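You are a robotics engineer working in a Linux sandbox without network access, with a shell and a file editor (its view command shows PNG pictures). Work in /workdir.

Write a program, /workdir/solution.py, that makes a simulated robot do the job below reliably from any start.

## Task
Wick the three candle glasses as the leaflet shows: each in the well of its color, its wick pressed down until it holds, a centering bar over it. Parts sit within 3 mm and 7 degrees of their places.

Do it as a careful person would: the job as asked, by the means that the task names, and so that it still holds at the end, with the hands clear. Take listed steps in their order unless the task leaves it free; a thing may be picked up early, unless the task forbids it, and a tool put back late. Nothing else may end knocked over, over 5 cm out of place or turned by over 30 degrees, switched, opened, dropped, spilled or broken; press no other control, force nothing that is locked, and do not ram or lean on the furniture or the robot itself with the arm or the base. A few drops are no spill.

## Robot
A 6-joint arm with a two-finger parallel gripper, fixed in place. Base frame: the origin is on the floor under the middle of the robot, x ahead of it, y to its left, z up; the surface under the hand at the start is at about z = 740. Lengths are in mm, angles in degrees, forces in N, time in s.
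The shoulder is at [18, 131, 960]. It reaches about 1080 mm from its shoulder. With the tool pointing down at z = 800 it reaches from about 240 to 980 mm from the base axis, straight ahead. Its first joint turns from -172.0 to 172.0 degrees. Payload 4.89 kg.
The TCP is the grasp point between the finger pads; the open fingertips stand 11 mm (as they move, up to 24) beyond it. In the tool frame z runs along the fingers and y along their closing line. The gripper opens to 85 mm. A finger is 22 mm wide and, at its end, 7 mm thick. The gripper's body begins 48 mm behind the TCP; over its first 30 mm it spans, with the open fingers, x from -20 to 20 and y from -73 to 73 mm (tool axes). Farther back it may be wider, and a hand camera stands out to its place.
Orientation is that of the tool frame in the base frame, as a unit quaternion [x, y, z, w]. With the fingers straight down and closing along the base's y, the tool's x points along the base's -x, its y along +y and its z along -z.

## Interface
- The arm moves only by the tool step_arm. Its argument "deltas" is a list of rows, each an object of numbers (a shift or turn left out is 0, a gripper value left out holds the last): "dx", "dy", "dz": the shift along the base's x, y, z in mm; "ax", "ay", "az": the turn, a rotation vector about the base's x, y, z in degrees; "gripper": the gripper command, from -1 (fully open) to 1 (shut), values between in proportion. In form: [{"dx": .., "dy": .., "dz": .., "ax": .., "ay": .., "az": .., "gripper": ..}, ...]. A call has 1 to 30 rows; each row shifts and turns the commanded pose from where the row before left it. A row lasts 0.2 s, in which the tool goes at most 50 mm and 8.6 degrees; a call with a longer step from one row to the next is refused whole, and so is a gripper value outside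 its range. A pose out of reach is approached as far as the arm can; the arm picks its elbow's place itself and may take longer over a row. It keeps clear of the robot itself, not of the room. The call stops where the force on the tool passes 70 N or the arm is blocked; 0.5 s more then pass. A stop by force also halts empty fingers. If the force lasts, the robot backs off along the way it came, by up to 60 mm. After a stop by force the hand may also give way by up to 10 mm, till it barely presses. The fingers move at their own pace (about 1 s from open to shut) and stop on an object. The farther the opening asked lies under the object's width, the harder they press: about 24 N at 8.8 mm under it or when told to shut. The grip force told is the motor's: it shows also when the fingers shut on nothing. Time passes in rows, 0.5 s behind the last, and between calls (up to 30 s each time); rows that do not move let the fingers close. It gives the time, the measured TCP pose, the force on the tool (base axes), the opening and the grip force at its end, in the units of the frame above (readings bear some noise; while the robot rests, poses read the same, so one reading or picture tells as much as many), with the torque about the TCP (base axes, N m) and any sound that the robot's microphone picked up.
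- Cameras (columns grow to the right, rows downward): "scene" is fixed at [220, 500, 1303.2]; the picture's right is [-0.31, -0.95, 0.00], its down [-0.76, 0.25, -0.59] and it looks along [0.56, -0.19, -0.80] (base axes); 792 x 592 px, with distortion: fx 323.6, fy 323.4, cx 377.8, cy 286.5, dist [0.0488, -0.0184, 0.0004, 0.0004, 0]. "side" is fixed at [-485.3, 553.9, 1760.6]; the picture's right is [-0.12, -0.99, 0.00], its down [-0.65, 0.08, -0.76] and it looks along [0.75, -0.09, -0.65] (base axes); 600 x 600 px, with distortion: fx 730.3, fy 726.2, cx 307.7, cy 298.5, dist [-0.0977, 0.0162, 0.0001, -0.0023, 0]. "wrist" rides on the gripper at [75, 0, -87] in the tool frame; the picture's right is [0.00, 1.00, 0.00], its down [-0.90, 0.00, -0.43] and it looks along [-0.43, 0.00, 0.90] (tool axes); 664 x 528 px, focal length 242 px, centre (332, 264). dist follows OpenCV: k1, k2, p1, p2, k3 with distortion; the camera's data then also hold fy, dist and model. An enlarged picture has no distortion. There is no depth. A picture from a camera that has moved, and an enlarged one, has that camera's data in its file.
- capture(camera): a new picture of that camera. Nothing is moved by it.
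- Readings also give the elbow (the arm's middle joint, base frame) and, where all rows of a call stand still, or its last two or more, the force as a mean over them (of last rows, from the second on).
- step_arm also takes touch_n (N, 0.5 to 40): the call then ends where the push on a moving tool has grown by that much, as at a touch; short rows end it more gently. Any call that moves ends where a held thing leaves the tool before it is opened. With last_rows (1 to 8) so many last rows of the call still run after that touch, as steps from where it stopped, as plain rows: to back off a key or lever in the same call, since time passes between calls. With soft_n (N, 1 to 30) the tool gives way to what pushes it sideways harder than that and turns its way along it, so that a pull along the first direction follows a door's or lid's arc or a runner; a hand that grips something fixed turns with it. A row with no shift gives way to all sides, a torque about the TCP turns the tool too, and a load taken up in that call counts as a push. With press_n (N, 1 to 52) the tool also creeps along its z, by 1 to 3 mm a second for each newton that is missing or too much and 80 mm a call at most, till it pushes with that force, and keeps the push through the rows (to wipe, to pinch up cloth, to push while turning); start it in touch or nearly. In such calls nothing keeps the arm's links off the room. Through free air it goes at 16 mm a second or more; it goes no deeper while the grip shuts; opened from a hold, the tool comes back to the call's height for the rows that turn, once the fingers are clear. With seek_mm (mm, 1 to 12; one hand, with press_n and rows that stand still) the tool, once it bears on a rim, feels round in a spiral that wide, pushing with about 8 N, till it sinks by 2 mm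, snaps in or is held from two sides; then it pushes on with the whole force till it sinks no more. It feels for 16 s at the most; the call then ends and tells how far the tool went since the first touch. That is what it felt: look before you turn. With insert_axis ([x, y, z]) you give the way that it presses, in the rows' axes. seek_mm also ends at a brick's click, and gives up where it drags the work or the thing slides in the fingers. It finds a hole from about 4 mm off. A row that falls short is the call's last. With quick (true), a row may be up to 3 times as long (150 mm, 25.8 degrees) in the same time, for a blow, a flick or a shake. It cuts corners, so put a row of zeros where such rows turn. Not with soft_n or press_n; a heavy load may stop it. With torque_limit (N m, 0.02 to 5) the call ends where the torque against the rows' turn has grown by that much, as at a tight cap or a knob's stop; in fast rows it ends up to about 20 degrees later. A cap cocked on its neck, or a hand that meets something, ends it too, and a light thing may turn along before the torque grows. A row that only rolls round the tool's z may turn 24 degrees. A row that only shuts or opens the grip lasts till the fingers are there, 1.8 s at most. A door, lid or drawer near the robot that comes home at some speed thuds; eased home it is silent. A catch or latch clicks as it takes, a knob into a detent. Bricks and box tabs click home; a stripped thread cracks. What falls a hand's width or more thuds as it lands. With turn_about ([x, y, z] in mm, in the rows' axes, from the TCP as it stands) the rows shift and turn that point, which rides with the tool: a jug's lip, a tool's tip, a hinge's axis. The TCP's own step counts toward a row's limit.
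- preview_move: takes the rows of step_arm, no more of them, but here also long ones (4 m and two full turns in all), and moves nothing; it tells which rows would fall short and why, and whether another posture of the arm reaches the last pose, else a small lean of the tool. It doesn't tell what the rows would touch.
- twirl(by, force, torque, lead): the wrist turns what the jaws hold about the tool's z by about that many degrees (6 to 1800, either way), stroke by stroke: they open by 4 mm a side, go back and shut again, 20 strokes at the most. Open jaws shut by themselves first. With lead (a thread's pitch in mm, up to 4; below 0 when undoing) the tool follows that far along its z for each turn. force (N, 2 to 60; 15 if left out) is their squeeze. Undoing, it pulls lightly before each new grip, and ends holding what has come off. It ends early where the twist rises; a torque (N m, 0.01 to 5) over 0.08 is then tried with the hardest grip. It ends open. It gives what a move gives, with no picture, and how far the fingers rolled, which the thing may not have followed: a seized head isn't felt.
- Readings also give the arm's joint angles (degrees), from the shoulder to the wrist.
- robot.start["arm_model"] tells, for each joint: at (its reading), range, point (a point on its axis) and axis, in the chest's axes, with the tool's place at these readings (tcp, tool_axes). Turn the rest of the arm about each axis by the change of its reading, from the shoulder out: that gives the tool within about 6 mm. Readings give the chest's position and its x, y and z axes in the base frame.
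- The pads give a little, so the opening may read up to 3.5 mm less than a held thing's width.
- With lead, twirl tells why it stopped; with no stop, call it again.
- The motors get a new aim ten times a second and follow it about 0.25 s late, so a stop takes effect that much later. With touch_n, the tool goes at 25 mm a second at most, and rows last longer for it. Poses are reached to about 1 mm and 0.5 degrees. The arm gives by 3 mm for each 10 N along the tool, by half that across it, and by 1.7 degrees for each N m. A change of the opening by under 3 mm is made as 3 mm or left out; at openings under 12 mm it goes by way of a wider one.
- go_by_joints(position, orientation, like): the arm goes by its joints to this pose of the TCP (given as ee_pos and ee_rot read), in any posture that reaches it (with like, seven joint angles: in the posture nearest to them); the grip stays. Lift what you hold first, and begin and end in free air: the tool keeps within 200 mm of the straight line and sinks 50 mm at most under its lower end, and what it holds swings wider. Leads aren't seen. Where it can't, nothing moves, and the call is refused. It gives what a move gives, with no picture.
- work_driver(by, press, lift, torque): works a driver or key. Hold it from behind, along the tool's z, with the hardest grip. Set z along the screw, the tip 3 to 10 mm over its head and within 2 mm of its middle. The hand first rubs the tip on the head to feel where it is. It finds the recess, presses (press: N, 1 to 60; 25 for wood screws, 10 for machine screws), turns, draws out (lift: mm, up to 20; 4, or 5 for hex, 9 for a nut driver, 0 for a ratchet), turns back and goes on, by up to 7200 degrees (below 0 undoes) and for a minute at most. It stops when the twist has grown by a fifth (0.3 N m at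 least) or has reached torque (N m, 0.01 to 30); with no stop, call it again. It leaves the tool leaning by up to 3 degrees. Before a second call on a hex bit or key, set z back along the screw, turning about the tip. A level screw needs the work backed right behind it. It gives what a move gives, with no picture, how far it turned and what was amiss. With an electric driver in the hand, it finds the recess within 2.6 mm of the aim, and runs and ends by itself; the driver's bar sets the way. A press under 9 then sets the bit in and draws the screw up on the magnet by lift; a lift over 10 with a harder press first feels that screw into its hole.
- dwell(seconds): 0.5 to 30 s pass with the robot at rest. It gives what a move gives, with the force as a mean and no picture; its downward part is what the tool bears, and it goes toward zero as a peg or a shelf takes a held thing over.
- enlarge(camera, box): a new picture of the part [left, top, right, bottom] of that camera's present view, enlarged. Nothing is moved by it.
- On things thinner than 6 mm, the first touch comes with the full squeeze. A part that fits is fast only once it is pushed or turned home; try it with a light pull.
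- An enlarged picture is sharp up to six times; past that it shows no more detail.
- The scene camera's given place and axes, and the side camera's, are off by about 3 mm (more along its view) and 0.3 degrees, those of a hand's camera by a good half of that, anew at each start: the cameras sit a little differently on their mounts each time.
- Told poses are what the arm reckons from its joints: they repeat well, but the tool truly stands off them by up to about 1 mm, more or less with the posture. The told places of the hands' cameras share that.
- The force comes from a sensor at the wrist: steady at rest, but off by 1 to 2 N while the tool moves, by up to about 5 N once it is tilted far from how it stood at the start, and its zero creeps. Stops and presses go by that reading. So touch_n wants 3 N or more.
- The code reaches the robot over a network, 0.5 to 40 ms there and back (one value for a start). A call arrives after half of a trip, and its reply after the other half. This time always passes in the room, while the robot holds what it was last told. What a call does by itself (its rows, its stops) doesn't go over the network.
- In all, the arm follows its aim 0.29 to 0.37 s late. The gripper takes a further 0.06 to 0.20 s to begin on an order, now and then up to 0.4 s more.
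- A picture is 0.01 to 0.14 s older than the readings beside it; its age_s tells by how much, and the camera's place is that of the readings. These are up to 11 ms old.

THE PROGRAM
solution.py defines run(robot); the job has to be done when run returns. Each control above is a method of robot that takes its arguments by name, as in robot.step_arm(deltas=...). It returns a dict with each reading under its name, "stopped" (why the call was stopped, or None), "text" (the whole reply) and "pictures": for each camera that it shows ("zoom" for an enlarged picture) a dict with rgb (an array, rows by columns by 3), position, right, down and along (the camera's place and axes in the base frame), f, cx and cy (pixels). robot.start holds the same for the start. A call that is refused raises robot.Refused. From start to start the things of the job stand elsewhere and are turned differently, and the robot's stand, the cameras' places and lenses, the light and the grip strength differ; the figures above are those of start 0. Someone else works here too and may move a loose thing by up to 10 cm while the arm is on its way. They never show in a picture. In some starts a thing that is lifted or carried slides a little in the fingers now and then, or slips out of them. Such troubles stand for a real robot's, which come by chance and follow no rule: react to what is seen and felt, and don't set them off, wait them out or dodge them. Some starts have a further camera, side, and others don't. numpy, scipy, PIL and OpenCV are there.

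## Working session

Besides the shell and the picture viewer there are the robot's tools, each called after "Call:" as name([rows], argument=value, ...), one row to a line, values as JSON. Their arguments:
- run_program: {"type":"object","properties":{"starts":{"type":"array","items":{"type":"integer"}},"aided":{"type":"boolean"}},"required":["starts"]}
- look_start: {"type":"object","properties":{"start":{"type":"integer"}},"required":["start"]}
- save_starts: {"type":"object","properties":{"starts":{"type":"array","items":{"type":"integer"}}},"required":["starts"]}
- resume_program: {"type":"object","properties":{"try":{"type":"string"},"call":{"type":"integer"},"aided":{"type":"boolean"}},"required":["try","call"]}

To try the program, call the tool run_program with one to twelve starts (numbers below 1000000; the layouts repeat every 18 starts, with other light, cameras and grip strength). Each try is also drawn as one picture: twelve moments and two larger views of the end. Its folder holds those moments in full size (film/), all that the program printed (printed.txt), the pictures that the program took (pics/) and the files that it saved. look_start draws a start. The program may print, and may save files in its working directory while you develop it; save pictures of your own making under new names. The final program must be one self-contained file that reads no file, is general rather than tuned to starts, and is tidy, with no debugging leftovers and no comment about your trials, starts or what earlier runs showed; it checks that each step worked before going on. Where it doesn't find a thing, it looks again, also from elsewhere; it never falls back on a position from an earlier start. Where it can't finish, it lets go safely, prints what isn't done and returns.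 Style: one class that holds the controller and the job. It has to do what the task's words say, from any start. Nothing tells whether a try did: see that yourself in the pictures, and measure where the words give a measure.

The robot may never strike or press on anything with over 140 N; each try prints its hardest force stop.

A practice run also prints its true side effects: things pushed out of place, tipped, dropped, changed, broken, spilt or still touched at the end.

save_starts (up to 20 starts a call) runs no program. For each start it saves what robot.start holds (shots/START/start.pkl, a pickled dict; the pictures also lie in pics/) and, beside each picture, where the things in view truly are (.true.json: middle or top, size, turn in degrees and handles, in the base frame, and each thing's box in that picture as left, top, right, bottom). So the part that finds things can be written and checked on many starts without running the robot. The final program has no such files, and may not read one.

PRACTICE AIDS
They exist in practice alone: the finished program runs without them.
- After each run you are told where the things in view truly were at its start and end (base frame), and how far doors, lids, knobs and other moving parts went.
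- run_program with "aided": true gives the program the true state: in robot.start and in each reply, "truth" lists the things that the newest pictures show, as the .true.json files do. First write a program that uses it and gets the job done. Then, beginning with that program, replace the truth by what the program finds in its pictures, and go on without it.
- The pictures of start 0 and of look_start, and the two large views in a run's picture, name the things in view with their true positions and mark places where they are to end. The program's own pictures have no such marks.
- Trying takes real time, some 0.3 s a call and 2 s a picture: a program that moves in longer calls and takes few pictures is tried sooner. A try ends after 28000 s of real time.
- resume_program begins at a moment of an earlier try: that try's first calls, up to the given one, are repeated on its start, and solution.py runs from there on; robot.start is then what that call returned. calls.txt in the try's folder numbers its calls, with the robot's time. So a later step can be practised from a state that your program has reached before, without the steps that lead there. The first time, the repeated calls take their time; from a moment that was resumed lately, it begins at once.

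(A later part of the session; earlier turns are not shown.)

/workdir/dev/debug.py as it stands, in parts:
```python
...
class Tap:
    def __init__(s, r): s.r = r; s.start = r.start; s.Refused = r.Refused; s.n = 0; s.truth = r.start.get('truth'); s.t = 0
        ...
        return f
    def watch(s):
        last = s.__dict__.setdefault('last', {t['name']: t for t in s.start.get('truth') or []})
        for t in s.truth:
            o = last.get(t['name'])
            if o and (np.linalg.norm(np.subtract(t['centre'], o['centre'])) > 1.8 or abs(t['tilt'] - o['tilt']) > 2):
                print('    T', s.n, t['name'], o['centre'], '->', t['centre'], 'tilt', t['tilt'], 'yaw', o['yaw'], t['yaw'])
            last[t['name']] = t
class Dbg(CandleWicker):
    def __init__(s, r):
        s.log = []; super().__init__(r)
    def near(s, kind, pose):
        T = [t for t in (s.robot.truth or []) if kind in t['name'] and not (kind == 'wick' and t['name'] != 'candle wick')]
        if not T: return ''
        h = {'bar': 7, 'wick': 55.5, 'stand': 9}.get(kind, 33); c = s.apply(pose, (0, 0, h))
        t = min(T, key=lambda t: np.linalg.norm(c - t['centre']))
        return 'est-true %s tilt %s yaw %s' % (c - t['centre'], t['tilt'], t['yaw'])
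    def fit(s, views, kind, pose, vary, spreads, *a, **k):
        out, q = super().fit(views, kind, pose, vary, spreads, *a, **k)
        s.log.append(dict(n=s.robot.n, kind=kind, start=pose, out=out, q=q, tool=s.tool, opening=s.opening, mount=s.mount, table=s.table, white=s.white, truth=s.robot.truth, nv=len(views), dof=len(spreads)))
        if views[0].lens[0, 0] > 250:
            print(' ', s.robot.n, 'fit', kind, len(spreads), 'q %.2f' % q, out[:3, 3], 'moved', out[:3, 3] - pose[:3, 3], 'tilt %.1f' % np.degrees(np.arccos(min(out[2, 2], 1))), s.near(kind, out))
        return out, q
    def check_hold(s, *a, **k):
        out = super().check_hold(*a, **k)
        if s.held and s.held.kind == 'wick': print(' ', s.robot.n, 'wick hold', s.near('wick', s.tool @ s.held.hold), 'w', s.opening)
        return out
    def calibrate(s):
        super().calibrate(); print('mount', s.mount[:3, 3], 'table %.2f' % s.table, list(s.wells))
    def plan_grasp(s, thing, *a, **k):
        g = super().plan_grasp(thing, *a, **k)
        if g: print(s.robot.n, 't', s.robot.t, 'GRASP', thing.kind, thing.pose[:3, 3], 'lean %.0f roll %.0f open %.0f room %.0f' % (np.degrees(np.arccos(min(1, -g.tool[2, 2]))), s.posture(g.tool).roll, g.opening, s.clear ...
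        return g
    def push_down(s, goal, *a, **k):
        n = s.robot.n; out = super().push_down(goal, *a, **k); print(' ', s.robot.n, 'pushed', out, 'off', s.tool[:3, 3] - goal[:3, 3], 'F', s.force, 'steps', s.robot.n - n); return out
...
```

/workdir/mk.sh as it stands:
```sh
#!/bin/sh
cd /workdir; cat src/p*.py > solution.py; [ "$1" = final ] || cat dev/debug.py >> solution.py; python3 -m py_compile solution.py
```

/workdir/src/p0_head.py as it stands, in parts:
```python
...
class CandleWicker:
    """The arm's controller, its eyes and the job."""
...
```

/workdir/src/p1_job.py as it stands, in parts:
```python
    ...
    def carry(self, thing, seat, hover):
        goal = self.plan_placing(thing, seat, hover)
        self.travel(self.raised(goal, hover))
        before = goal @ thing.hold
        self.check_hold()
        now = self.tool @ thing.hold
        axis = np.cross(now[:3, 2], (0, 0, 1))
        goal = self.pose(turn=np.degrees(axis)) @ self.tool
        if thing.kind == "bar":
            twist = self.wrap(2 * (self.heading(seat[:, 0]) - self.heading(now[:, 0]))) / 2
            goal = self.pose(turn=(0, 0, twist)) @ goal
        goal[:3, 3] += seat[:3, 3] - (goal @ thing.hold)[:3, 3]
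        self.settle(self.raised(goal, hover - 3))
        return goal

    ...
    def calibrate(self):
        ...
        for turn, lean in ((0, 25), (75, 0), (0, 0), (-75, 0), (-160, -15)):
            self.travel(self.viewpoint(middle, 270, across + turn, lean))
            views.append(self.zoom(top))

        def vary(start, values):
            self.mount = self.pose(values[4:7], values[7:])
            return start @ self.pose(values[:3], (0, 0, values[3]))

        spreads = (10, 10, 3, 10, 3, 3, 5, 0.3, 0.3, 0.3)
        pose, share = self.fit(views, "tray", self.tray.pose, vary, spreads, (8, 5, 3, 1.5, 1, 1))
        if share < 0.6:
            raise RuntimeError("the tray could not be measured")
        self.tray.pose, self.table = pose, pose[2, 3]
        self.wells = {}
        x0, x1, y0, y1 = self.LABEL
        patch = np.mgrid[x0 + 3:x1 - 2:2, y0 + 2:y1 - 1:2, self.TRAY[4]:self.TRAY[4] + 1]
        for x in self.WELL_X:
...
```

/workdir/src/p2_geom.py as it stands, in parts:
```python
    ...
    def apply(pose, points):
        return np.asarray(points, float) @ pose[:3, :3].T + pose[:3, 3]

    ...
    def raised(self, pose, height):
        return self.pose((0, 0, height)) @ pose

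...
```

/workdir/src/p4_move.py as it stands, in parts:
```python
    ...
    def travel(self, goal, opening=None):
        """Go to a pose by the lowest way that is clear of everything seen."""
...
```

```bash
cd /workdir && python3 - <<'E'
p='/workdir/dev/debug.py'; s=open(p).read()
a=s.index("    def watch(s):"); b=s.index("class Dbg(")
s=s[:a]+"""    def watch(s):
        last = s.__dict__.setdefault('last', list(s.start.get('truth') or []))
        for t in s.truth:
            same = [o for o in last if o['name'] == t['name']]
            if not any(np.linalg.norm(np.subtract(t['centre'], o['centre'])) < 1.8 and abs(t['tilt'] - o['tilt']) < 2 for o in same):
                loc = CandleWicker.apply(np.linalg.inv(s.j.tool), t['centre'])
                print('    T', s.n, t['name'], t['centre'], 'tilt', t['tilt'], 'yaw', t['yaw'], ('in hand %s' % loc) if np.linalg.norm(loc) < 70 else 'FAR' if same else 'new')
                last.append(t)
"""+s[b:]
s=s.replace("s.log = []; super().__init__(r)","s.log = []; r.j = s; super().__init__(r)")
open(p,'w').write(s)
p='/workdir/src/p1_job.py'; s=open(p).read()
s=s.replace("""        self.travel(self.raised(goal, hover))
        before = goal @ thing.hold
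        self.check_hold()
""","""        self.travel(self.raised(goal, hover))
        keep = thing.hold
        self.check_hold()
        thing.hold = keep
""")
s=s.replace("spreads = (10, 10, 3, 10, 3, 3, 5, 0.3, 0.3, 0.3)","spreads = (10, 10, 3, 10, 3, 3, 5, 0.3, 0.3, 0.3)")
open(p,'w').write(s)
E
./mk.sh
```

```text
(no output)
```

Call:
run_program(starts=[1,2,3,4,5,6,7,8], aided=true)

```text
start 1: the program ran to its end; ended at 117 s after 69 calls; force stops 0; side effects: none; picture: runs/009_start1/film.png
truly, at the start (base frame, mm): yellow candle glass middle [337.0, 737.0, 773.0], turned -48.0 degrees; green candle glass middle [401.0, 848.0, 773.0], turned -152.0 degrees; blue candle glass middle [581.0, 634.0, 773.0], turned 145.0 degrees; centering bar middle [604.0, 287.0, 747.0], turned 135.0 degrees; centering bar middle [453.0, 479.0, 747.0], turned 109.0 degrees; centering bar middle [726.0, 513.0, 747.0], turned 150.0 degrees; candle wick middle [775.0, 382.0, 801.0], turned -45.0 degrees; candle wick middle [817.0, 340.0, 801.0], turned -45.0 degrees; candle wick middle [860.0, 298.0, 801.0], turned -45.0 degrees; wick stand middle [817.0, 340.0, 749.0], turned -45.0 degrees
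truly, at the end (base frame, mm): yellow candle glass middle [481.0, 622.0, 781.0], turned -63.0 degrees; green candle glass middle [479.0, 797.0, 767.0], turned -93.0 degrees; blue candle glass middle [581.0, 634.0, 773.0], turned 145.0 degrees; centering bar middle [604.0, 287.0, 747.0], turned 135.0 degrees; centering bar middle [453.0, 479.0, 747.0], turned 109.0 degrees; centering bar middle [726.0, 513.0, 747.0], turned 150.0 degrees; candle wick middle [775.0, 382.0, 801.0], turned -45.0 degrees; candle wick middle [817.0, 340.0, 801.0], turned -45.0 degrees; candle wick middle [860.0, 298.0, 801.0], turned -45.0 degrees; wicking leaflet middle [771.0, 714.0, 873.0], turned -45.0 degrees
cpu 15 RuntimeError: the arm was stopped on its way

start 2: the program ran to its end; ended at 90 s after 46 calls; force stops 0; side effects: none; picture: runs/009_start2/film.png
truly, at the start (base frame, mm): yellow candle glass middle [666.0, 612.0, 773.0], turned 122.0 degrees; green candle glass middle [418.0, 626.0, 773.0], turned -93.0 degrees; blue candle glass middle [363.0, 726.0, 773.0], turned 92.0 degrees; centering bar middle [637.0, 389.0, 747.0], turned -33.0 degrees; centering bar middle [796.0, 150.0, 747.0], turned -119.0 degrees; centering bar middle [910.0, 525.0, 747.0], turned 35.0 degrees; candle wick middle [794.0, 394.0, 801.0], turned -42.0 degrees; candle wick middle [839.0, 354.0, 801.0], turned -42.0 degrees; candle wick middle [883.0, 314.0, 801.0], turned -42.0 degrees
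truly, at the end (base frame, mm): yellow candle glass middle [666.0, 612.0, 773.0], turned 122.0 degrees; green candle glass middle [418.0, 626.0, 773.0], turned -93.0 degrees; blue candle glass middle [363.0, 726.0, 773.0], turned 92.0 degrees; centering bar middle [637.0, 389.0, 747.0], turned -33.0 degrees; centering bar middle [796.0, 150.0, 747.0], turned -119.0 degrees; centering bar middle [910.0, 525.0, 747.0], turned 35.0 degrees; candle wick middle [794.0, 394.0, 801.0], turned -42.0 degrees; candle wick middle [839.0, 354.0, 801.0], turned -42.0 degrees; candle wick middle [883.0, 314.0, 801.0], turned -42.0 degrees
cpu 18 RuntimeError: could not pick up the yellow

start 3: the program ran to its end; ended at 388 s after 254 calls; force stops 0; side effects: none; picture: runs/009_start3/film.png
truly, at the start (base frame, mm): yellow candle glass middle [402.0, 639.0, 773.0], turned 138.0 degrees; green candle glass middle [371.0, 448.0, 773.0], turned 134.0 degrees; blue candle glass middle [262.0, 613.0, 773.0], turned -3.0 degrees; centering bar middle [475.0, 328.0, 747.0], turned 16.0 degrees; centering bar middle [403.0, 203.0, 747.0], turned 29.0 degrees; centering bar middle [633.0, 153.0, 747.0], turned 141.0 degrees; candle wick middle [639.0, 267.0, 801.0], turned -32.0 degrees; candle wick middle [690.0, 236.0, 801.0], turned -32.0 degrees; candle wick middle [742.0, 204.0, 801.0], turned -32.0 degrees; wick stand middle [690.0, 236.0, 749.0], turned -32.0 degrees
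truly, at the end (base frame, mm): yellow candle glass middle [445.0, 516.0, 781.0], turned 127.0 degrees; green candle glass middle [516.0, 445.0, 781.0], turned 92.0 degrees; blue candle glass middle [586.0, 375.0, 781.0], turned -55.0 degrees; centering bar middle [586.0, 375.0, 817.0], turned -45.0 degrees; centering bar middle [445.0, 517.0, 817.0], turned -45.0 degrees; centering bar middle [515.0, 446.0, 817.0], turned 135.0 degrees; candle wick middle [445.0, 516.0, 810.0], turned 3.0 degrees; candle wick middle [516.0, 445.0, 810.0], turned -4.0 degrees; candle wick middle [586.0, 375.0, 810.0], turned -9.0 degrees; wicking leaflet middle [712.0, 526.0, 873.0], turned -49.0 degrees; wick stand middle [690.0, 236.0, 749.0], turned -32.0 degrees
cpu 24   250 pushed 9.829999999999998 off [-0.1  0.1  1.1] F [-1.7 -0.8  9.8] steps 6

start 4: the program ran to its end; ended at 402 s after 252 calls; force stops 0; side effects: none; picture: runs/009_start4/film.png
truly, at the start (base frame, mm): yellow candle glass middle [417.0, 653.0, 773.0], turned -169.0 degrees; green candle glass middle [342.0, 718.0, 773.0], turned 130.0 degrees; blue candle glass middle [169.0, 653.0, 773.0], turned 171.0 degrees; centering bar middle [320.0, 419.0, 747.0], turned -154.0 degrees; centering bar middle [242.0, 363.0, 747.0], turned 118.0 degrees; centering bar middle [737.0, 505.0, 747.0], turned 112.0 degrees; candle wick middle [527.0, 381.0, 801.0], turned -56.0 degrees; candle wick middle [561.0, 331.0, 801.0], turned -56.0 degrees; candle wick middle [595.0, 281.0, 801.0], turned -56.0 degrees; wick stand middle [561.0, 331.0, 749.0], turned -56.0 degrees
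truly, at the end (base frame, mm): yellow candle glass middle [339.0, 622.0, 781.0], turned 150.0 degrees; green candle glass middle [410.0, 551.0, 781.0], turned 79.0 degrees; blue candle glass middle [481.0, 481.0, 781.0], turned 109.0 degrees; centering bar middle [411.0, 551.0, 817.0], turned -44.0 degrees; centering bar middle [339.0, 622.0, 817.0], turned 136.0 degrees; centering bar middle [830.0, 537.0, 747.0], turned 112.0 degrees; candle wick middle [339.0, 622.0, 810.0], turned -13.0 degrees; candle wick middle [410.0, 551.0, 810.0], turned -17.0 degrees; candle wick middle [481.0, 481.0, 810.0], turned -27.0 degrees; wick stand middle [561.0, 331.0, 749.0], turned -56.0 degrees; wicking leaflet middle [573.0, 755.0, 873.0], turned -43.0 degrees
cpu 27 RuntimeError: could not pick up the bar

start 5: the program ran to its end; ended at 429 s after 268 calls; force stops 0; side effects: none; picture: runs/009_start5/film.png
truly, at the start (base frame, mm): yellow candle glass middle [578.0, 656.0, 773.0], turned -130.0 degrees; green candle glass middle [394.0, 733.0, 773.0], turned -101.0 degrees; blue candle glass middle [349.0, 604.0, 773.0], turned 98.0 degrees; centering bar middle [423.0, 421.0, 747.0], turned 43.0 degrees; centering bar middle [545.0, 283.0, 747.0], turned -48.0 degrees; centering bar middle [701.0, 252.0, 747.0], turned 81.0 degrees; candle wick middle [765.0, 396.0, 801.0], turned -35.0 degrees; candle wick middle [814.0, 361.0, 801.0], turned -35.0 degrees; candle wick middle [863.0, 326.0, 801.0], turned -35.0 degrees
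truly, at the end (base frame, mm): yellow candle glass middle [480.0, 622.0, 781.0], turned -123.0 degrees; green candle glass middle [551.0, 552.0, 781.0], turned -155.0 degrees; blue candle glass middle [623.0, 481.0, 781.0], turned 44.0 degrees; centering bar middle [552.0, 552.0, 817.0], turned -45.0 degrees; centering bar middle [481.0, 623.0, 817.0], turned 135.0 degrees; centering bar middle [623.0, 482.0, 817.0], turned -45.0 degrees; candle wick middle [480.0, 622.0, 810.0], turned -13.0 degrees; candle wick middle [551.0, 552.0, 810.0], turned -23.0 degrees; candle wick middle [623.0, 481.0, 810.0], turned -12.0 degrees; wicking leaflet middle [730.0, 725.0, 873.0], turned -42.0 degrees; wick stand middle [814.0, 361.0, 749.0], turned -35.0 degrees
cpu 25   264 pushed 6.390000000000001 off [ 0.3 -0.1 -0.4] F [-0.6 -0.6  7. ] steps 6

start 6: the program ran to its end; ended at 432 s after 283 calls; force stops 0; side effects: none; picture: runs/009_start6/film.png
truly, at the start (base frame, mm): yellow candle glass middle [298.0, 900.0, 773.0], turned 18.0 degrees; green candle glass middle [521.0, 641.0, 773.0], turned -135.0 degrees; blue candle glass middle [383.0, 732.0, 773.0], turned -77.0 degrees; centering bar middle [358.0, 538.0, 747.0], turned 112.0 degrees; centering bar middle [786.0, 313.0, 747.0], turned -20.0 degrees; centering bar middle [384.0, 352.0, 747.0], turned -13.0 degrees; candle wick middle [672.0, 512.0, 801.0], turned -66.0 degrees; candle wick middle [697.0, 457.0, 801.0], turned -66.0 degrees; candle wick middle [721.0, 402.0, 801.0], turned -66.0 degrees
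truly, at the end (base frame, mm): yellow candle glass middle [446.0, 587.0, 781.0], turned -13.0 degrees; green candle glass middle [517.0, 516.0, 781.0], turned -163.0 degrees; blue candle glass middle [587.0, 445.0, 781.0], turned -133.0 degrees; centering bar middle [516.0, 516.0, 817.0], turned -45.0 degrees; centering bar middle [446.0, 586.0, 817.0], turned 135.0 degrees; centering bar middle [587.0, 446.0, 817.0], turned -45.0 degrees; candle wick middle [446.0, 587.0, 810.0], turned -41.0 degrees; candle wick middle [517.0, 516.0, 810.0], turned -57.0 degrees; candle wick middle [587.0, 445.0, 810.0], turned -54.0 degrees; wicking leaflet middle [699.0, 704.0, 873.0], turned -45.0 degrees; wick stand middle [697.0, 457.0, 749.0], turned -66.0 degrees
cpu 26   279 pushed 4.91 off [-0.   0.4 -0.9] F [-0.3 -0.1  5.5] steps 6

start 7: the program ran to its end; ended at 423 s after 281 calls; force stops 0; side effects: none; picture: runs/009_start7/film.png
truly, at the start (base frame, mm): yellow candle glass middle [311.0, 892.0, 773.0], turned -140.0 degrees; green candle glass middle [364.0, 544.0, 773.0], turned -99.0 degrees; blue candle glass middle [321.0, 638.0, 773.0], turned 53.0 degrees; centering bar middle [402.0, 428.0, 747.0], turned 67.0 degrees; centering bar middle [805.0, 324.0, 747.0], turned 46.0 degrees; centering bar middle [531.0, 398.0, 747.0], turned 143.0 degrees; candle wick middle [788.0, 463.0, 801.0], turned -41.0 degrees; candle wick middle [833.0, 424.0, 801.0], turned -41.0 degrees; candle wick middle [878.0, 385.0, 801.0], turned -41.0 degrees
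truly, at the end (base frame, mm): yellow candle glass middle [480.0, 622.0, 781.0], turned -170.0 degrees; green candle glass middle [552.0, 551.0, 781.0], turned -149.0 degrees; blue candle glass middle [622.0, 480.0, 781.0], turned -1.0 degrees; centering bar middle [622.0, 479.0, 817.0], turned -45.0 degrees; centering bar middle [481.0, 623.0, 817.0], turned 134.0 degrees; centering bar middle [552.0, 551.0, 817.0], turned 135.0 degrees; candle wick middle [480.0, 622.0, 810.0], turned -25.0 degrees; candle wick middle [552.0, 551.0, 810.0], turned -17.0 degrees; candle wick middle [622.0, 480.0, 810.0], turned -39.0 degrees; wicking leaflet middle [594.0, 714.0, 873.0], turned -45.0 degrees; wick stand middle [833.0, 424.0, 749.0], turned -41.0 degrees
cpu 24   277 pushed -0.39 off [0.6 0.1 4.2] F [0.  0.2 0.2] steps 30

start 8: the program ran to its end; ended at 193 s after 118 calls; force stops 0; side effects: none; picture: runs/009_start8/film.png
truly, at the start (base frame, mm): yellow candle glass middle [405.0, 483.0, 773.0], turned -23.0 degrees; green candle glass middle [411.0, 659.0, 773.0], turned 51.0 degrees; blue candle glass middle [315.0, 339.0, 773.0], turned -84.0 degrees; centering bar middle [505.0, 382.0, 747.0], turned 18.0 degrees; centering bar middle [954.0, 351.0, 747.0], turned -157.0 degrees; centering bar middle [688.0, 346.0, 747.0], turned -167.0 degrees; candle wick middle [734.0, 278.0, 801.0], turned -31.0 degrees; candle wick middle [786.0, 247.0, 801.0], turned -31.0 degrees; candle wick middle [837.0, 216.0, 801.0], turned -31.0 degrees
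truly, at the end (base frame, mm): yellow candle glass middle [481.0, 552.0, 781.0], turned -24.0 degrees; green candle glass middle [551.0, 481.0, 781.0], turned 8.0 degrees; blue candle glass middle [622.0, 410.0, 781.0], turned -100.0 degrees; centering bar middle [505.0, 382.0, 747.0], turned 18.0 degrees; centering bar middle [954.0, 351.0, 747.0], turned -157.0 degrees; centering bar middle [688.0, 346.0, 747.0], turned -167.0 degrees; candle wick middle [734.0, 278.0, 801.0], turned -31.0 degrees; candle wick middle [786.0, 247.0, 801.0], turned -31.0 degrees; candle wick middle [837.0, 216.0, 801.0], turned -31.0 degrees
cpu 19 RuntimeError: the arm was stopped on its way
```

```bash
cd /workdir && for s in 1 2 4 8; do echo "== $s"; grep -v "^  *[0-9]* fit\|^ *File\|^    [a-z]" runs/009_start$s/log.txt | cut -c1-190 | tail -22; done
```

```text
== 1
    T 11 wicking leaflet [771.0, 714.0, 873.0] tilt 0 yaw -45.0 new
mount [-1.8 -0.5 -2.2] table 739.53 ['yellow', 'green', 'blue']
28 t 59.7 GRASP yellow [337.4 736.  739.5] lean 0 roll -0 open 74 room 76
    T 39 yellow candle glass [338.0, 738.0, 798.0] tilt 0 yaw -48.0 in hand [-0.8 -0.6 22.1]
    T 41 yellow candle glass [480.0, 622.0, 804.0] tilt 1 yaw -63.0 in hand [-0.5  0.1 22.5]
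  52 pushed 4.640000000000001 off [ 1.   0.6 -1.3] F [1.5 0.5 3.9] steps 9
    T 57 yellow candle glass [481.0, 622.0, 781.0] tilt 0 yaw -63.0 FAR
57 t 99.6 GRASP green [401.2 847.4 739.5] lean 5 roll -0 open 74 room 101
    T 68 green candle glass [401.0, 848.0, 798.0] tilt 0 yaw -152.0 in hand [ 1.6 -0.  22.3]
  ! 69 ['stopped in row 5: the held thing left the tool; the commanded pose is now the measured one'] [386.3, 696.3, 847.6] 4.5
Traceback (most recent call last):
RuntimeError: the arm was stopped on its way

== 2
    T 11 wicking leaflet [777.0, 742.0, 873.0] tilt 0 yaw -44.0 new
    T 11 wick stand [839.0, 354.0, 749.0] tilt 0 yaw -42.0 new
mount [-1.  -0.1 -2.6] table 738.96 ['yellow', 'green', 'blue']
28 t 61.3 GRASP yellow [197.8 335.8 739. ] lean 0 roll -4 open 74 room 299
32 t 67.5 GRASP yellow [197.8 335.8 739. ] lean 0 roll -4 open 74 room 299
36 t 73.9 GRASP yellow [197.8 335.8 739. ] lean 0 roll -4 open 74 room 299
40 t 80.2 GRASP yellow [197.8 335.8 739. ] lean 0 roll -4 open 74 room 299
44 t 86.5 GRASP yellow [197.8 335.8 739. ] lean 0 roll -4 open 74 room 299
Traceback (most recent call last):
RuntimeError: could not pick up the yellow

== 4
185 t 281.5 GRASP bar [241.5 363.  740. ] lean 0 roll -74 open 32 room 24
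    T 196 centering bar [242.0, 363.0, 772.0] tilt 0 yaw 119.0 in hand [ 2.8 -0.3 22.7]
    T 198 centering bar [338.0, 622.0, 880.0] tilt 0 yaw 136.0 in hand [ 3.3 -0.6 22.1]
  206 pushed 4.32 off [ 0.2 -0.   0. ] F [-0.5 -0.7  4.8] steps 5
    T 211 centering bar [339.0, 622.0, 817.0] tilt 0 yaw 136.0 FAR
211 t 321.6 GRASP bar [319.7 419.2 740. ] lean 0 roll 17 open 32 room 58
    T 220 centering bar [320.0, 419.0, 772.0] tilt 0 yaw -154.0 in hand [-0.  -0.1 22.4]
    T 222 centering bar [411.0, 551.0, 880.0] tilt 0 yaw -45.0 in hand [ 1.5 -0.5 22. ]
  229 pushed 4.91 off [0.2 0.6 0.2] F [-0.  -0.9  5.6] steps 5
    T 234 centering bar [411.0, 551.0, 817.0] tilt 0 yaw -44.0 FAR
234 t 359.3 GRASP bar [737.1 505.6 740. ] lean 0 roll -85 open 32 room 40
    T 236 centering bar [804.0, 528.0, 747.0] tilt 0 yaw 112.0 FAR
    T 238 centering bar [830.0, 537.0, 747.0] tilt 0 yaw 112.0 FAR
238 t 368.7 GRASP bar [737.1 505.6 740. ] lean 0 roll -85 open 32 room 40
242 t 378.1 GRASP bar [737.1 505.6 740. ] lean 0 roll -85 open 32 room 40
246 t 387.6 GRASP bar [737.1 505.6 740. ] lean 0 roll -85 open 32 room 40
250 t 397.1 GRASP bar [737.1 505.6 740. ] lean 0 roll -85 open 32 room 40
Traceback (most recent call last):
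RuntimeError: could not pick up the bar

== 8
  53 pushed 20.77 off [1.9 0.6 4.1] F [ 1.7 -1.  19.8] steps 10
    T 58 yellow candle glass [481.0, 552.0, 781.0] tilt 0 yaw -24.0 FAR
58 t 103.2 GRASP green [410.9 657.5 739.1] lean 0 roll 2 open 74 room 24
    T 67 green candle glass [411.0, 658.0, 798.0] tilt 0 yaw 51.0 in hand [-0.5  0.2 21.9]
    T 69 green candle glass [550.0, 481.0, 804.0] tilt 1 yaw 9.0 in hand [ 0.3  0.4 22.3]
  79 pushed 4.1000000000000005 off [ 0.9 -0.1 -1.4] F [1.5 0.3 3.5] steps 9
    T 84 green candle glass [551.0, 481.0, 781.0] tilt 0 yaw 8.0 FAR
84 t 141.2 GRASP blue [314.4 338.5 739.1] lean 0 roll 5 open 74 room 136
    T 86 blue candle glass [385.0, 269.0, 773.0] tilt 0 yaw -86.0 FAR
88 t 147.6 GRASP blue [384.  268.2 739.1] lean 0 roll 1 open 74 room 106
    T 96 blue candle glass [385.0, 269.0, 798.0] tilt 0 yaw -86.0 in hand [-0.7  0.6 22.2]
    T 98 blue candle glass [622.0, 410.0, 805.0] tilt 1 yaw -101.0 in hand [-0.1  0.4 21.9]
  112 pushed 8.95 off [ 0.7  0.1 -3.1] F [ 0.6 -0.5  8.1] steps 10
    T 117 blue candle glass [622.0, 410.0, 781.0] tilt 0 yaw -100.0 FAR
117 t 190.5 GRASP wick [ 85.3 306.8 745.1] lean 0 roll -1 open 23 room 12
  ! 118 ["out of reach, approached as far as the arm can: row 2 (row 2: the arm would meet the robot's body; short by 5."] [55.2, 355.7, 949.0] 23.8
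Traceback (most recent call last):
RuntimeError: the arm was stopped on its way
```

```bash
cd /workdir && for s in 3 5 6 7; do echo "== $s"; grep "  T \|  ! \|pushed\|mount" runs/009_start$s/log.txt | cut -c1-150 | sed 's/candle //; s/centering //'; done
```

```text
== 3
    T 11 wicking leaflet [712.0, 526.0, 873.0] tilt 0 yaw -49.0 new
mount [ 0.3 -0.3  1.1] table 739.30 ['yellow', 'green', 'blue']
    T 37 yellow glass [403.0, 638.0, 798.0] tilt 0 yaw 138.0 in hand [ 0.3 -0.4 22.1]
    T 39 yellow glass [445.0, 517.0, 804.0] tilt 1 yaw 127.0 in hand [-0.6  0.1 22.7]
  49 pushed 18.92 off [1.8 0.2 5.3] F [ 1.3 -1.5 18.2] steps 9
    T 54 yellow glass [445.0, 516.0, 781.0] tilt 0 yaw 127.0 FAR
    T 62 green glass [371.0, 448.0, 798.0] tilt 0 yaw 134.0 in hand [ 0.4  0.4 22.1]
    T 64 green glass [515.0, 446.0, 804.0] tilt 0 yaw 99.0 in hand [ 0.7 -0.1 22. ]
  75 pushed 21.07 off [ 2.8 -0.6  4.2] F [ 3.6 -3.3 20.2] steps 10
    T 80 green glass [516.0, 445.0, 781.0] tilt 0 yaw 92.0 FAR
    T 91 blue glass [262.0, 613.0, 798.0] tilt 0 yaw -3.0 in hand [-0.6  0.2 22.4]
    T 93 blue glass [586.0, 374.0, 804.0] tilt 1 yaw -56.0 in hand [-1.  -0.4 22.5]
  103 pushed 5.9799999999999995 off [ 1.   0.2 -0.5] F [ 1.4 -0.2  5.3] steps 9
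    T 108 blue glass [587.0, 375.0, 781.0] tilt 0 yaw -55.0 FAR
    T 117 wick [639.0, 267.0, 826.0] tilt 0 yaw -32.0 in hand [ 3.2 -0.4 49.9]
    T 119 wick [443.0, 514.0, 880.0] tilt 0 yaw -5.0 in hand [ 3.  -0.3 49.6]
  ! 129 ['heard: snap'] [446.7, 517.2, 858.9] 3.1
  129 pushed 9.6 off [1.1 1.2 5.8] F [ 0.5  1.5 10.9] steps 4
    T 134 wick [445.0, 516.0, 810.0] tilt 0 yaw 3.0 FAR
    T 145 wick [690.0, 236.0, 826.0] tilt 0 yaw -32.0 in hand [ 1.2 -0.1 50.6]
    T 147 wick [517.0, 445.0, 881.0] tilt 0 yaw -5.0 in hand [ 0.8 -0.2 50.1]
  ! 155 ['heard: snap'] [517.1, 446.2, 860.0] 3.1
  155 pushed 4.92 off [0.2 0.8 6.1] F [-0.5 -0.1 11.8] steps 4
    T 160 wick [516.0, 445.0, 810.0] tilt 0 yaw -4.0 FAR
    T 170 wick [742.0, 204.0, 827.0] tilt 0 yaw -32.0 in hand [ 0.1 -0.4 49.7]
    T 172 wick [586.0, 374.0, 881.0] tilt 0 yaw -15.0 in hand [ 0.9 -0.3 49.9]
  ! 179 ['heard: snap'] [587.3, 374.8, 859.3] 3.1
  179 pushed 5.06 off [0.5 0.3 5.9] F [-1.2  1.6 11.8] steps 4
    T 184 wick [587.0, 375.0, 810.0] tilt 0 yaw -9.0 FAR
    T 192 bar [404.0, 203.0, 772.0] tilt 0 yaw 29.0 in hand [ 2.5  0.1 21.7]
    T 194 bar [446.0, 517.0, 880.0] tilt 0 yaw -45.0 in hand [ 2.2 -0.2 21.8]
  202 pushed 6.73 off [-0.3  0.2 -0.5] F [-0.8 -0.8  7. ] steps 6
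    T 207 bar [445.0, 517.0, 817.0] tilt 0 yaw -45.0 FAR
    T 216 bar [633.0, 153.0, 772.0] tilt 0 yaw 141.0 in hand [ 0.1 -0.3 21.7]
    T 218 bar [515.0, 446.0, 880.0] tilt 0 yaw 135.0 in hand [-0.  -0.4 22.4]
  226 pushed 5.41 off [ 0.   0.6 -0.8] F [-0.6 -0.5  5.1] steps 6
    T 231 bar [515.0, 446.0, 817.0] tilt 0 yaw 135.0 FAR
    T 240 bar [475.0, 327.0, 772.0] tilt 0 yaw 15.0 in hand [-0.5 -0.5 21.8]
    T 242 bar [586.0, 375.0, 879.0] tilt 3 yaw -45.0 in hand [-0.3  0.5 21.6]
  250 pushed 9.829999999999998 off [-0.1  0.1  1.1] F [-1.7 -0.8  9.8] steps 6
== 5
    T 11 wicking leaflet [730.0, 725.0, 873.0] tilt 0 yaw -42.0 new
    T 11 wick stand [814.0, 361.0, 749.0] tilt 0 yaw -35.0 new
mount [ 0.   0.4 -0.4] table 739.09 ['yellow', 'green', 'blue']
    T 38 yellow glass [578.0, 656.0, 798.0] tilt 0 yaw -130.0 in hand [ 0.5 -0.1 22.3]
    T 40 yellow glass [480.0, 621.0, 804.0] tilt 1 yaw -124.0 in hand [ 0.2 -0.5 22.2]
  50 pushed 5.42 off [ 0.2  0.7 -2. ] F [0.8 1.3 4.8] steps 9
    T 55 yellow glass [480.0, 622.0, 781.0] tilt 0 yaw -123.0 FAR
    T 63 green glass [394.0, 732.0, 798.0] tilt 0 yaw -101.0 in hand [-0.2 -0.7 21.5]
    T 65 green glass [551.0, 551.0, 804.0] tilt 1 yaw -154.0 in hand [ 0.3 -0.3 21.9]
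  77 pushed 6.880000000000001 off [ 0.3 -0.7 -2.7] F [-0.6  0.2  6.2] steps 10
    T 82 green glass [551.0, 551.0, 781.0] tilt 0 yaw -155.0 FAR
    T 84 blue glass [352.0, 681.0, 773.0] tilt 0 yaw 98.0 FAR
    T 97 blue glass [352.0, 682.0, 798.0] tilt 0 yaw 98.0 in hand [-0.5  0.2 22.4]
    T 99 blue glass [623.0, 482.0, 805.0] tilt 1 yaw 44.0 in hand [-0.5  0.3 22.1]
  109 pushed 4.25 off [ 0.3 -0.  -1. ] F [-1.4 -0.6  3.7] steps 9
    T 114 blue glass [623.0, 482.0, 781.0] tilt 0 yaw 44.0 FAR
    T 122 wick [764.0, 396.0, 826.0] tilt 0 yaw -36.0 in hand [ 3.2 -0.2 50.2]
    T 124 wick [478.0, 620.0, 881.0] tilt 0 yaw -6.0 in hand [ 2.8  0.  49.8]
  ! 135 ['heard: snap'] [481.8, 623.5, 859.4] 2.9
  135 pushed 7.959999999999999 off [1.1 1.3 6. ] F [ 1.6  3.5 12.8] steps 5
    T 140 wick [480.0, 622.0, 810.0] tilt 0 yaw -13.0 FAR
    T 151 wick [814.0, 361.0, 826.0] tilt 0 yaw -36.0 in hand [ 0.3 -0.  49.7]
    T 153 wick [552.0, 551.0, 880.0] tilt 0 yaw -16.0 in hand [ 0.3 -0.4 49.2]
  ! 163 ['heard: snap'] [551.6, 552.0, 858.7] 2.9
  163 pushed 8.0 off [-0.   0.4  6. ] F [-3.2 -1.2 13.9] steps 5
    T 168 wick [551.0, 551.0, 810.0] tilt 0 yaw -23.0 FAR
    T 177 wick [863.0, 326.0, 826.0] tilt 0 yaw -35.0 in hand [ 0.4 -0.4 49.9]
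    T 179 wick [623.0, 481.0, 880.0] tilt 0 yaw -15.0 in hand [-0.1 -0.1 49.9]
  ! 187 ['heard: snap'] [623.0, 481.0, 858.9] 3.2
  187 pushed 12.02 off [ 0.3 -0.4  6. ] F [-2.9 -0.7 14. ] steps 5
    T 192 wick [623.0, 481.0, 810.0] tilt 0 yaw -12.0 FAR
    T 201 bar [545.0, 283.0, 772.0] tilt 0 yaw -48.0 in hand [ 1.7 -0.2 21.8]
    T 204 bar [481.0, 623.0, 879.0] tilt 0 yaw 135.0 in hand [ 2.3 -0.4 21.8]
  213 pushed 6.42 off [-0.1  0.6  0.3] F [-1.3  0.1  6.8] steps 6
    T 218 bar [481.0, 623.0, 817.0] tilt 0 yaw 135.0 FAR
    T 226 bar [423.0, 421.0, 772.0] tilt 0 yaw 43.0 in hand [ 2.1 -0.3 21.8]
    T 228 bar [552.0, 553.0, 880.0] tilt 0 yaw -45.0 in hand [ 2.1 -0.1 22.4]
  238 pushed 6.37 off [ 0.5 -0.3 -0.5] F [-1.1 -0.3  7. ] steps 6
    T 243 bar [552.0, 552.0, 817.0] tilt 0 yaw -45.0 FAR
    T 253 bar [701.0, 251.0, 771.0] tilt 0 yaw 81.0 in hand [ 3.6  0.3 22.3]
    T 255 bar [624.0, 483.0, 880.0] tilt 0 yaw -45.0 in hand [ 2.9  0.6 21.9]
  264 pushed 6.390000000000001 off [ 0.3 -0.1 -0.4] F [-0.6 -0.6  7. ] steps 6
== 6
    T 11 wick stand [697.0, 457.0, 749.0] tilt 0 yaw -66.0 new
    T 11 wicking leaflet [699.0, 704.0, 873.0] tilt 0 yaw -45.0 new
mount [-0.7 -0.4 -2.2] table 740.32 ['yellow', 'green', 'blue']
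    T 38 yellow glass [298.0, 900.0, 798.0] tilt 0 yaw 18.0 in hand [ 4.7 -0.9 23. ]
    T 40 yellow glass [446.0, 586.0, 805.0] tilt 1 yaw -8.0 in hand [ 4.4 -0.4 23.3]
  52 pushed 19.68 off [1.3 2.7 4.6] F [-0.1  3.2 19.4] steps 10
    T 57 yellow glass [445.0, 587.0, 781.0] tilt 0 yaw -14.0 FAR
    T 65 green glass [521.0, 640.0, 797.0] tilt 0 yaw -135.0 in hand [ 0.  -1.2 24.1]
    T 67 green glass [516.0, 516.0, 804.0] tilt 1 yaw -163.0 in hand [ 0.1 -0.6 24.3]
  77 pushed 5.2 off [-0.1  0.4 -0.7] F [-1.3 -0.4  4.5] steps 9
    T 82 green glass [516.0, 516.0, 781.0] tilt 0 yaw -163.0 FAR
    T 91 blue glass [383.0, 732.0, 798.0] tilt 0 yaw -77.0 in hand [-0.6 -0.9 23.6]
    T 93 blue glass [586.0, 445.0, 805.0] tilt 1 yaw -132.0 in hand [-0.8 -1.2 23. ]
  103 pushed 6.6899999999999995 off [ 1.4  0.2 -0.7] F [0.8 0.7 6. ] steps 9
    T 108 blue glass [587.0, 445.0, 781.0] tilt 0 yaw -132.0 FAR
    T 116 wick [672.0, 511.0, 827.0] tilt 0 yaw -66.0 in hand [ 0.8 -0.8 50.3]
    T 118 wick [446.0, 587.0, 880.0] tilt 0 yaw -46.0 in hand [ 0.4 -0.5 50.7]
  ! 129 ['heard: snap'] [445.2, 587.2, 859.9] 3.2
  129 pushed 11.96 off [-0.5 -0.   5.9] F [-0.7  1.  12.7] steps 5
    T 134 wick [446.0, 587.0, 810.0] tilt 0 yaw -41.0 FAR
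    T 143 wick [697.0, 457.0, 826.0] tilt 0 yaw -66.0 in hand [-0.4 -0.7 51.6]
    T 145 wick [517.0, 516.0, 880.0] tilt 0 yaw -56.0 in hand [-0.5 -0.8 51.4]
  ! 153 ['heard: snap'] [516.7, 516.8, 860.5] 3.2
  153 pushed 12.15 off [0.3 0.9 6.1] F [-2.5 -1.2 13.2] steps 5
    T 158 wick [516.0, 516.0, 810.0] tilt 0 yaw -57.0 FAR
    T 166 wick [722.0, 402.0, 826.0] tilt 0 yaw -66.0 in hand [-0.7 -0.8 50.7]
    T 168 wick [587.0, 445.0, 880.0] tilt 0 yaw -55.0 in hand [-0.2 -1.2 51. ]
  ! 179 ['heard: snap'] [587.2, 445.9, 860.4] 3.2
  179 pushed 6.720000000000001 off [0.1 0.1 6.2] F [-1.7 -0.5 12.8] steps 5
    T 184 wick [587.0, 445.0, 810.0] tilt 0 yaw -54.0 FAR
    T 192 bar [786.0, 313.0, 772.0] tilt 0 yaw -20.0 in hand [ 1.9 -1.1 22.5]
    T 195 bar [444.0, 587.0, 880.0] tilt 0 yaw 135.0 in hand [ 2.5  0.7 23. ]
  230 pushed -0.45999999999999996 off [-0.1  0.1  4.4] F [0.4 0.4 0.5] steps 30
    T 235 bar [446.0, 586.0, 817.0] tilt 0 yaw 135.0 FAR
    T 243 bar [358.0, 538.0, 772.0] tilt 0 yaw 111.0 in hand [-22.8   0.1  30.6]
    T 245 bar [516.0, 515.0, 881.0] tilt 0 yaw -45.0 in hand [-24.4  -0.5  31.6]
  256 pushed 4.42 off [-0.6  0.5 -0.8] F [-0.4 -0.2  4.6] steps 6
    T 261 bar [516.0, 516.0, 817.0] tilt 0 yaw -45.0 FAR
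    T 269 bar [384.0, 352.0, 772.0] tilt 0 yaw -13.0 in hand [ 2.  -0.7 23.2]
    T 271 bar [587.0, 446.0, 881.0] tilt 0 yaw -45.0 in hand [ 1.3 -0.6 23.5]
  279 pushed 4.91 off [-0.   0.4 -0.9] F [-0.3 -0.1  5.5] steps 6
== 7
    T 11 wicking leaflet [594.0, 714.0, 873.0] tilt 0 yaw -45.0 new
    T 11 wick stand [833.0, 424.0, 749.0] tilt 0 yaw -41.0 new
mount [-0.2 -0.4  4.7] table 738.88 ['yellow', 'green', 'blue']
    T 38 yellow glass [311.0, 892.0, 798.0] tilt 0 yaw -140.0 in hand [ 1.4  1.4 21.8]
    T 40 yellow glass [481.0, 623.0, 804.0] tilt 1 yaw -169.0 in hand [ 1.9  1.2 21.6]
  52 pushed 12.62 off [ 0.1  0.  -2.6] F [-0.9 -0.1 12.2] steps 9
    T 57 yellow glass [481.0, 622.0, 781.0] tilt 0 yaw -170.0 FAR
    T 65 green glass [364.0, 544.0, 798.0] tilt 0 yaw -99.0 in hand [-1.6  0.6 21.8]
    T 67 green glass [552.0, 551.0, 803.0] tilt 1 yaw -149.0 in hand [-0.9  0.5 22. ]
  77 pushed 7.9799999999999995 off [ 0.1  0.9 -0.7] F [-1.6 -1.9  7.1] steps 9
    T 82 green glass [551.0, 552.0, 781.0] tilt 0 yaw -149.0 FAR
    T 90 blue glass [321.0, 639.0, 798.0] tilt 0 yaw 52.0 in hand [-2.2  1.  21.4]
    T 92 blue glass [622.0, 480.0, 804.0] tilt 1 yaw 1.0 in hand [-1.7  1.  21.5]
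  101 pushed 8.040000000000001 off [ 1.2  0.7 -0.5] F [3.  2.4 7.2] steps 8
    T 106 blue glass [622.0, 480.0, 781.0] tilt 0 yaw 0.0 FAR
    T 117 wick [788.0, 463.0, 827.0] tilt 0 yaw -42.0 in hand [-1.6  1.  49.1]
    T 119 wick [481.0, 622.0, 880.0] tilt 0 yaw -26.0 in hand [-1.   1.2 49.6]
  ! 129 ['heard: snap'] [481.1, 622.0, 858.9] 2.8
  129 pushed 11.06 off [0.1 1.  6.1] F [-1.4 -2.  12.1] steps 5
    T 134 wick [480.0, 622.0, 810.0] tilt 0 yaw -25.0 FAR
    T 142 wick [833.0, 423.0, 827.0] tilt 0 yaw -41.0 in hand [-0.5  0.7 48.2]
    T 144 wick [551.0, 551.0, 880.0] tilt 0 yaw -16.0 in hand [-1.2  0.6 49. ]
  ! 153 ['heard: snap'] [551.5, 550.3, 858.2] 3.1
  153 pushed 11.27 off [0.1 0.1 5.8] F [-1.1 -1.7 12.3] steps 5
    T 158 wick [552.0, 551.0, 810.0] tilt 0 yaw -17.0 FAR
    T 166 wick [879.0, 384.0, 826.0] tilt 0 yaw -42.0 in hand [ 3.2  0.7 49.8]
    T 168 wick [622.0, 480.0, 881.0] tilt 0 yaw -39.0 in hand [ 3.5  1.2 49.1]
  ! 176 ['heard: snap'] [623.0, 479.1, 859.1] 2.8
  176 pushed 6.14 off [0.9 0.3 5.7] F [-2.8 -0.  12.5] steps 5
    T 181 wick [622.0, 480.0, 810.0] tilt 0 yaw -39.0 FAR
    T 192 bar [805.0, 324.0, 772.0] tilt 0 yaw 46.0 in hand [ 0.7  0.8 22.1]
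    T 194 bar [480.0, 623.0, 880.0] tilt 0 yaw 134.0 in hand [ 0.9  0.4 22.2]
  202 pushed 6.15 off [0.4 0.4 0.2] F [-0.3 -0.8  6.1] steps 6
    T 207 bar [481.0, 623.0, 817.0] tilt 0 yaw 134.0 FAR
    T 217 bar [530.0, 398.0, 772.0] tilt 0 yaw 143.0 in hand [ 3.5  0.2 21.8]
    T 219 bar [552.0, 551.0, 881.0] tilt 0 yaw 135.0 in hand [ 3.3 -0.3 21.7]
  227 pushed 3.11 off [0.  0.3 0. ] F [-0.3 -0.5  3. ] steps 5
    T 232 bar [552.0, 551.0, 817.0] tilt 0 yaw 135.0 FAR
    T 242 bar [401.0, 428.0, 773.0] tilt 0 yaw 67.0 in hand [ 0.8  0.7 21.1]
    T 244 bar [622.0, 480.0, 880.0] tilt 0 yaw -45.0 in hand [ 2.   0.5 21.4]
  277 pushed -0.39 off [0.6 0.1 4.2] F [0.  0.2 0.2] steps 30
```

View /workdir/runs/009_start1/film.png

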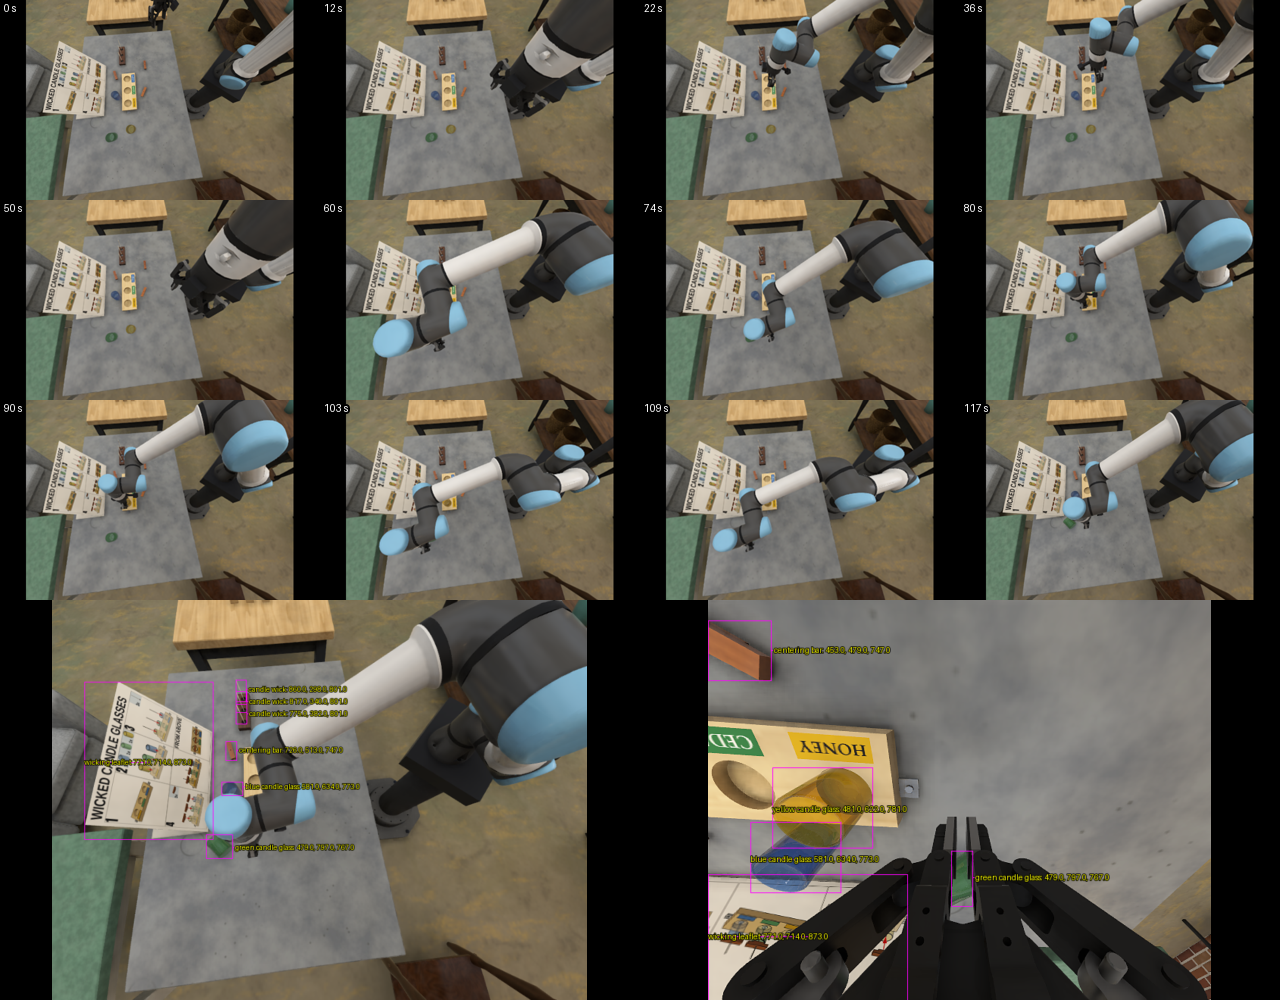

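```bash
cd /workdir && sed -n 196,203p runs/009_start6/calls.txt; grep -n "fit" runs/009_start6/log.txt | sed -n 1,60p | cut -c1-150 | tail -12; head -c 600 runs/009_start6/printed.txt | tr -s '\n'
```

```text
196 301.0 s step_arm
197 302.2 s step_arm
198 303.5 s step_arm
199 304.8 s step_arm
200 306.1 s step_arm
201 307.4 s step_arm
202 308.7 s step_arm
203 309.9 s step_arm
30:  110 fit stand 3 q 0.93 [696.9 457.2 740.3] moved [-0.4 -0.1  0. ] tilt 0.0 est-true [-0.1  0.2  0.3] tilt 0 yaw -66.0
39:  136 fit stand 3 q 0.86 [696.8 457.4 740.3] moved [-0.7 -0.   0. ] tilt 0.0 est-true [-0.2  0.4  0.3] tilt 0 yaw -66.0
48:  160 fit stand 3 q 0.89 [696.9 457.2 740.3] moved [-0.2 -0.2  0. ] tilt 0.0 est-true [-0.1  0.2  0.3] tilt 0 yaw -66.0
57:  186 fit bar 3 q 0.86 [788.4 313.1 740.3] moved [ 1.5 -1.2  0. ] tilt 0.0 est-true [2.4 0.1 0.3] tilt 0 yaw -20.0
59:  192 fit bar 4 q 1.00 [786.3 313.4 764.7] moved [-1.9  0.  -0.3] tilt 0.0 est-true [ 0.3  0.4 -0.3] tilt 0 yaw -20.0
61:  195 fit bar 4 q 1.00 [444.2 587.5 872.7] moved [-0.3 -0.9 -0.5] tilt 0.3 est-true [ 0.2  0.5 -0.3] tilt 0 yaw 135.0
65:  237 fit bar 3 q 1.00 [358.3 538.2 740.3] moved [-0.3 -0.7  0. ] tilt 0.0 est-true [0.3 0.2 0.3] tilt 0 yaw 112.0
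67:  243 fit bar 4 q 1.00 [357.5 539.  764.4] moved [-0.6  1.  -1. ] tilt 0.1 est-true [-0.5  1.  -0.6] tilt 0 yaw 111.0
69:  245 fit bar 4 q 0.82 [496.6 531.1 892.4] moved [-19.5  15.2  18.4] tilt 9.6 est-true [-18.6  15.3  18.3] tilt 0 yaw -45.0
73:  263 fit bar 3 q 0.87 [386.6 352.1 740.3] moved [ 1.9 -0.7  0. ] tilt 0.0 est-true [2.6 0.1 0.3] tilt 0 yaw -13.0
75:  269 fit bar 4 q 1.00 [384.3 352.2 764.4] moved [-2.3 -0.  -0.9] tilt 0.3 est-true [ 0.3  0.2 -0.6] tilt 0 yaw -13.0
77:  271 fit bar 4 q 1.00 [586.9 446.2 874. ] moved [ 0.2 -0.1  0.3] tilt 0.3 est-true [-0.   0.2  0. ] tilt 0 yaw -45.0
cpu 26   279 pushed 4.91 off [-0.   0.4 -0.9] F [-0.3 -0.1  5.5] steps 6
```

```bash
cd /workdir && cat dev/lib.py && cat > solution.py <<'E'
import numpy as np
def run(robot):
    print(robot.start['text'])
    for dz in (-1.5,-1.5):
        r=robot.step_arm(deltas=[{'dz':dz},{'dz':0.0},{'dz':0.0}]); print(r['text'])
E
```

```text
import numpy as np, cv2, pickle
from scipy.spatial.transform import Rotation as Rot
np.set_printoptions(precision=2,suppress=True,linewidth=160)
def down(yaw,lean=0.0):
    "yaw: direction in which the camera looks (tool -x); lean: fingers tip toward that direction"
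    R0=np.array([[-1,0,0],[0,1,0],[0,0,-1.]])
    return Rot.from_euler('z',yaw,degrees=True).as_matrix()@Rot.from_euler('y',-lean,degrees=True).as_matrix()@R0
class X:
    def __init__(s,robot):
        s.r=robot; s.upd(robot.start)
    def upd(s,r):
        s.last=r; s.p=np.array(r['ee_pos'],float); s.R=Rot.from_quat(r['ee_rot']).as_matrix(); s.F=np.array(r['ft_force']); return r
    def move(s,p,R=None,grip=None,step=45,tail=0,show=True,**kw):
        p=np.array(p,float); R=s.R if R is None else R
        d=p-s.p; w=Rot.from_matrix(R@s.R.T).as_rotvec(degrees=True)
        n=int(max(1,np.ceil(np.linalg.norm(d)/step),np.ceil(np.linalg.norm(w)/8)))
        row=dict(zip(('dx','dy','dz','ax','ay','az'),map(float,np.r_[d,w]/n)))
        if grip is not None: row['gripper']=grip
        rows=[row]*n+[{'dx':0.}]*tail
        while rows:
            r=s.upd(s.r.step_arm(deltas=rows[:30],**kw)); rows=rows[30:]
            if r['stopped']: break
        if show: s.show('move',p,R)
        return r
    def show(s,tag,p=None,R=None):
        r=s.last
        print(tag,'t',r['time_s'],s.p,'err',None if p is None else s.p-p,None if R is None else Rot.from_matrix(s.R@R.T).as_rotvec(degrees=True),'F',s.F,'T',r['torque'],'w',r['gripper_width'],r['grip_force'],(r['stopped'] or '')[:50],[l[:150] for l in r['text'].split('\n') if l.split(':')[0] not in ('time_s','ee_pos','ee_rot','ft_force','torque','gripper_width','grip_force','joint angles','elbow','chest position','chest axes') and not l.startswith(('joints allow','stopped in','the force as a mean'))] or '')
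    def grip(s,w):
        r=s.upd(s.r.step_arm(deltas=[{'gripper':float(np.clip(1-2*w/85,-1,1))}])); s.show('grip'); return r
    def cap(s,c='wrist'):
        r=s.r.capture(camera=c); s.pic=r['pictures'][c]; return s.pic
    def proj(s,pic,P):
        d=np.array(P)-pic['position']; z=d@pic['along']
        return np.array([pic['cx']+pic['f']*(d@pic['right'])/z,pic['cy']+pic['f']*(d@pic['down'])/z]),z
    def zoom(s,P,rad,c='wrist',pic=None):
        pic=pic or s.cap(c); (u,v),z=s.proj(pic,P); h=pic['f']*rad/z
        H,W=pic['rgb'].shape[:2]
        return s.r.enlarge(camera=c,box=[int(max(0,u-h)),int(max(0,v-h)),int(min(W,u+h)),int(min(H,v+h))])['pictures']['zoom']

    def truth(s,key,near):
        r=s.r.capture(camera='wrist')
        for t in r['truth']:
            if key in t['name'] and np.linalg.norm(np.array(t['centre'][:2])-near[:2])<60: print('    TRUTH',t['name'],t['centre'],t['yaw'],t['tilt'],t['foot_top_z'])
        return r['pictures']['wrist']
    def rel(s,tag,rows,**kw):
        r=s.upd(s.r.step_arm(deltas=rows,**kw)); s.show(tag); return r
```

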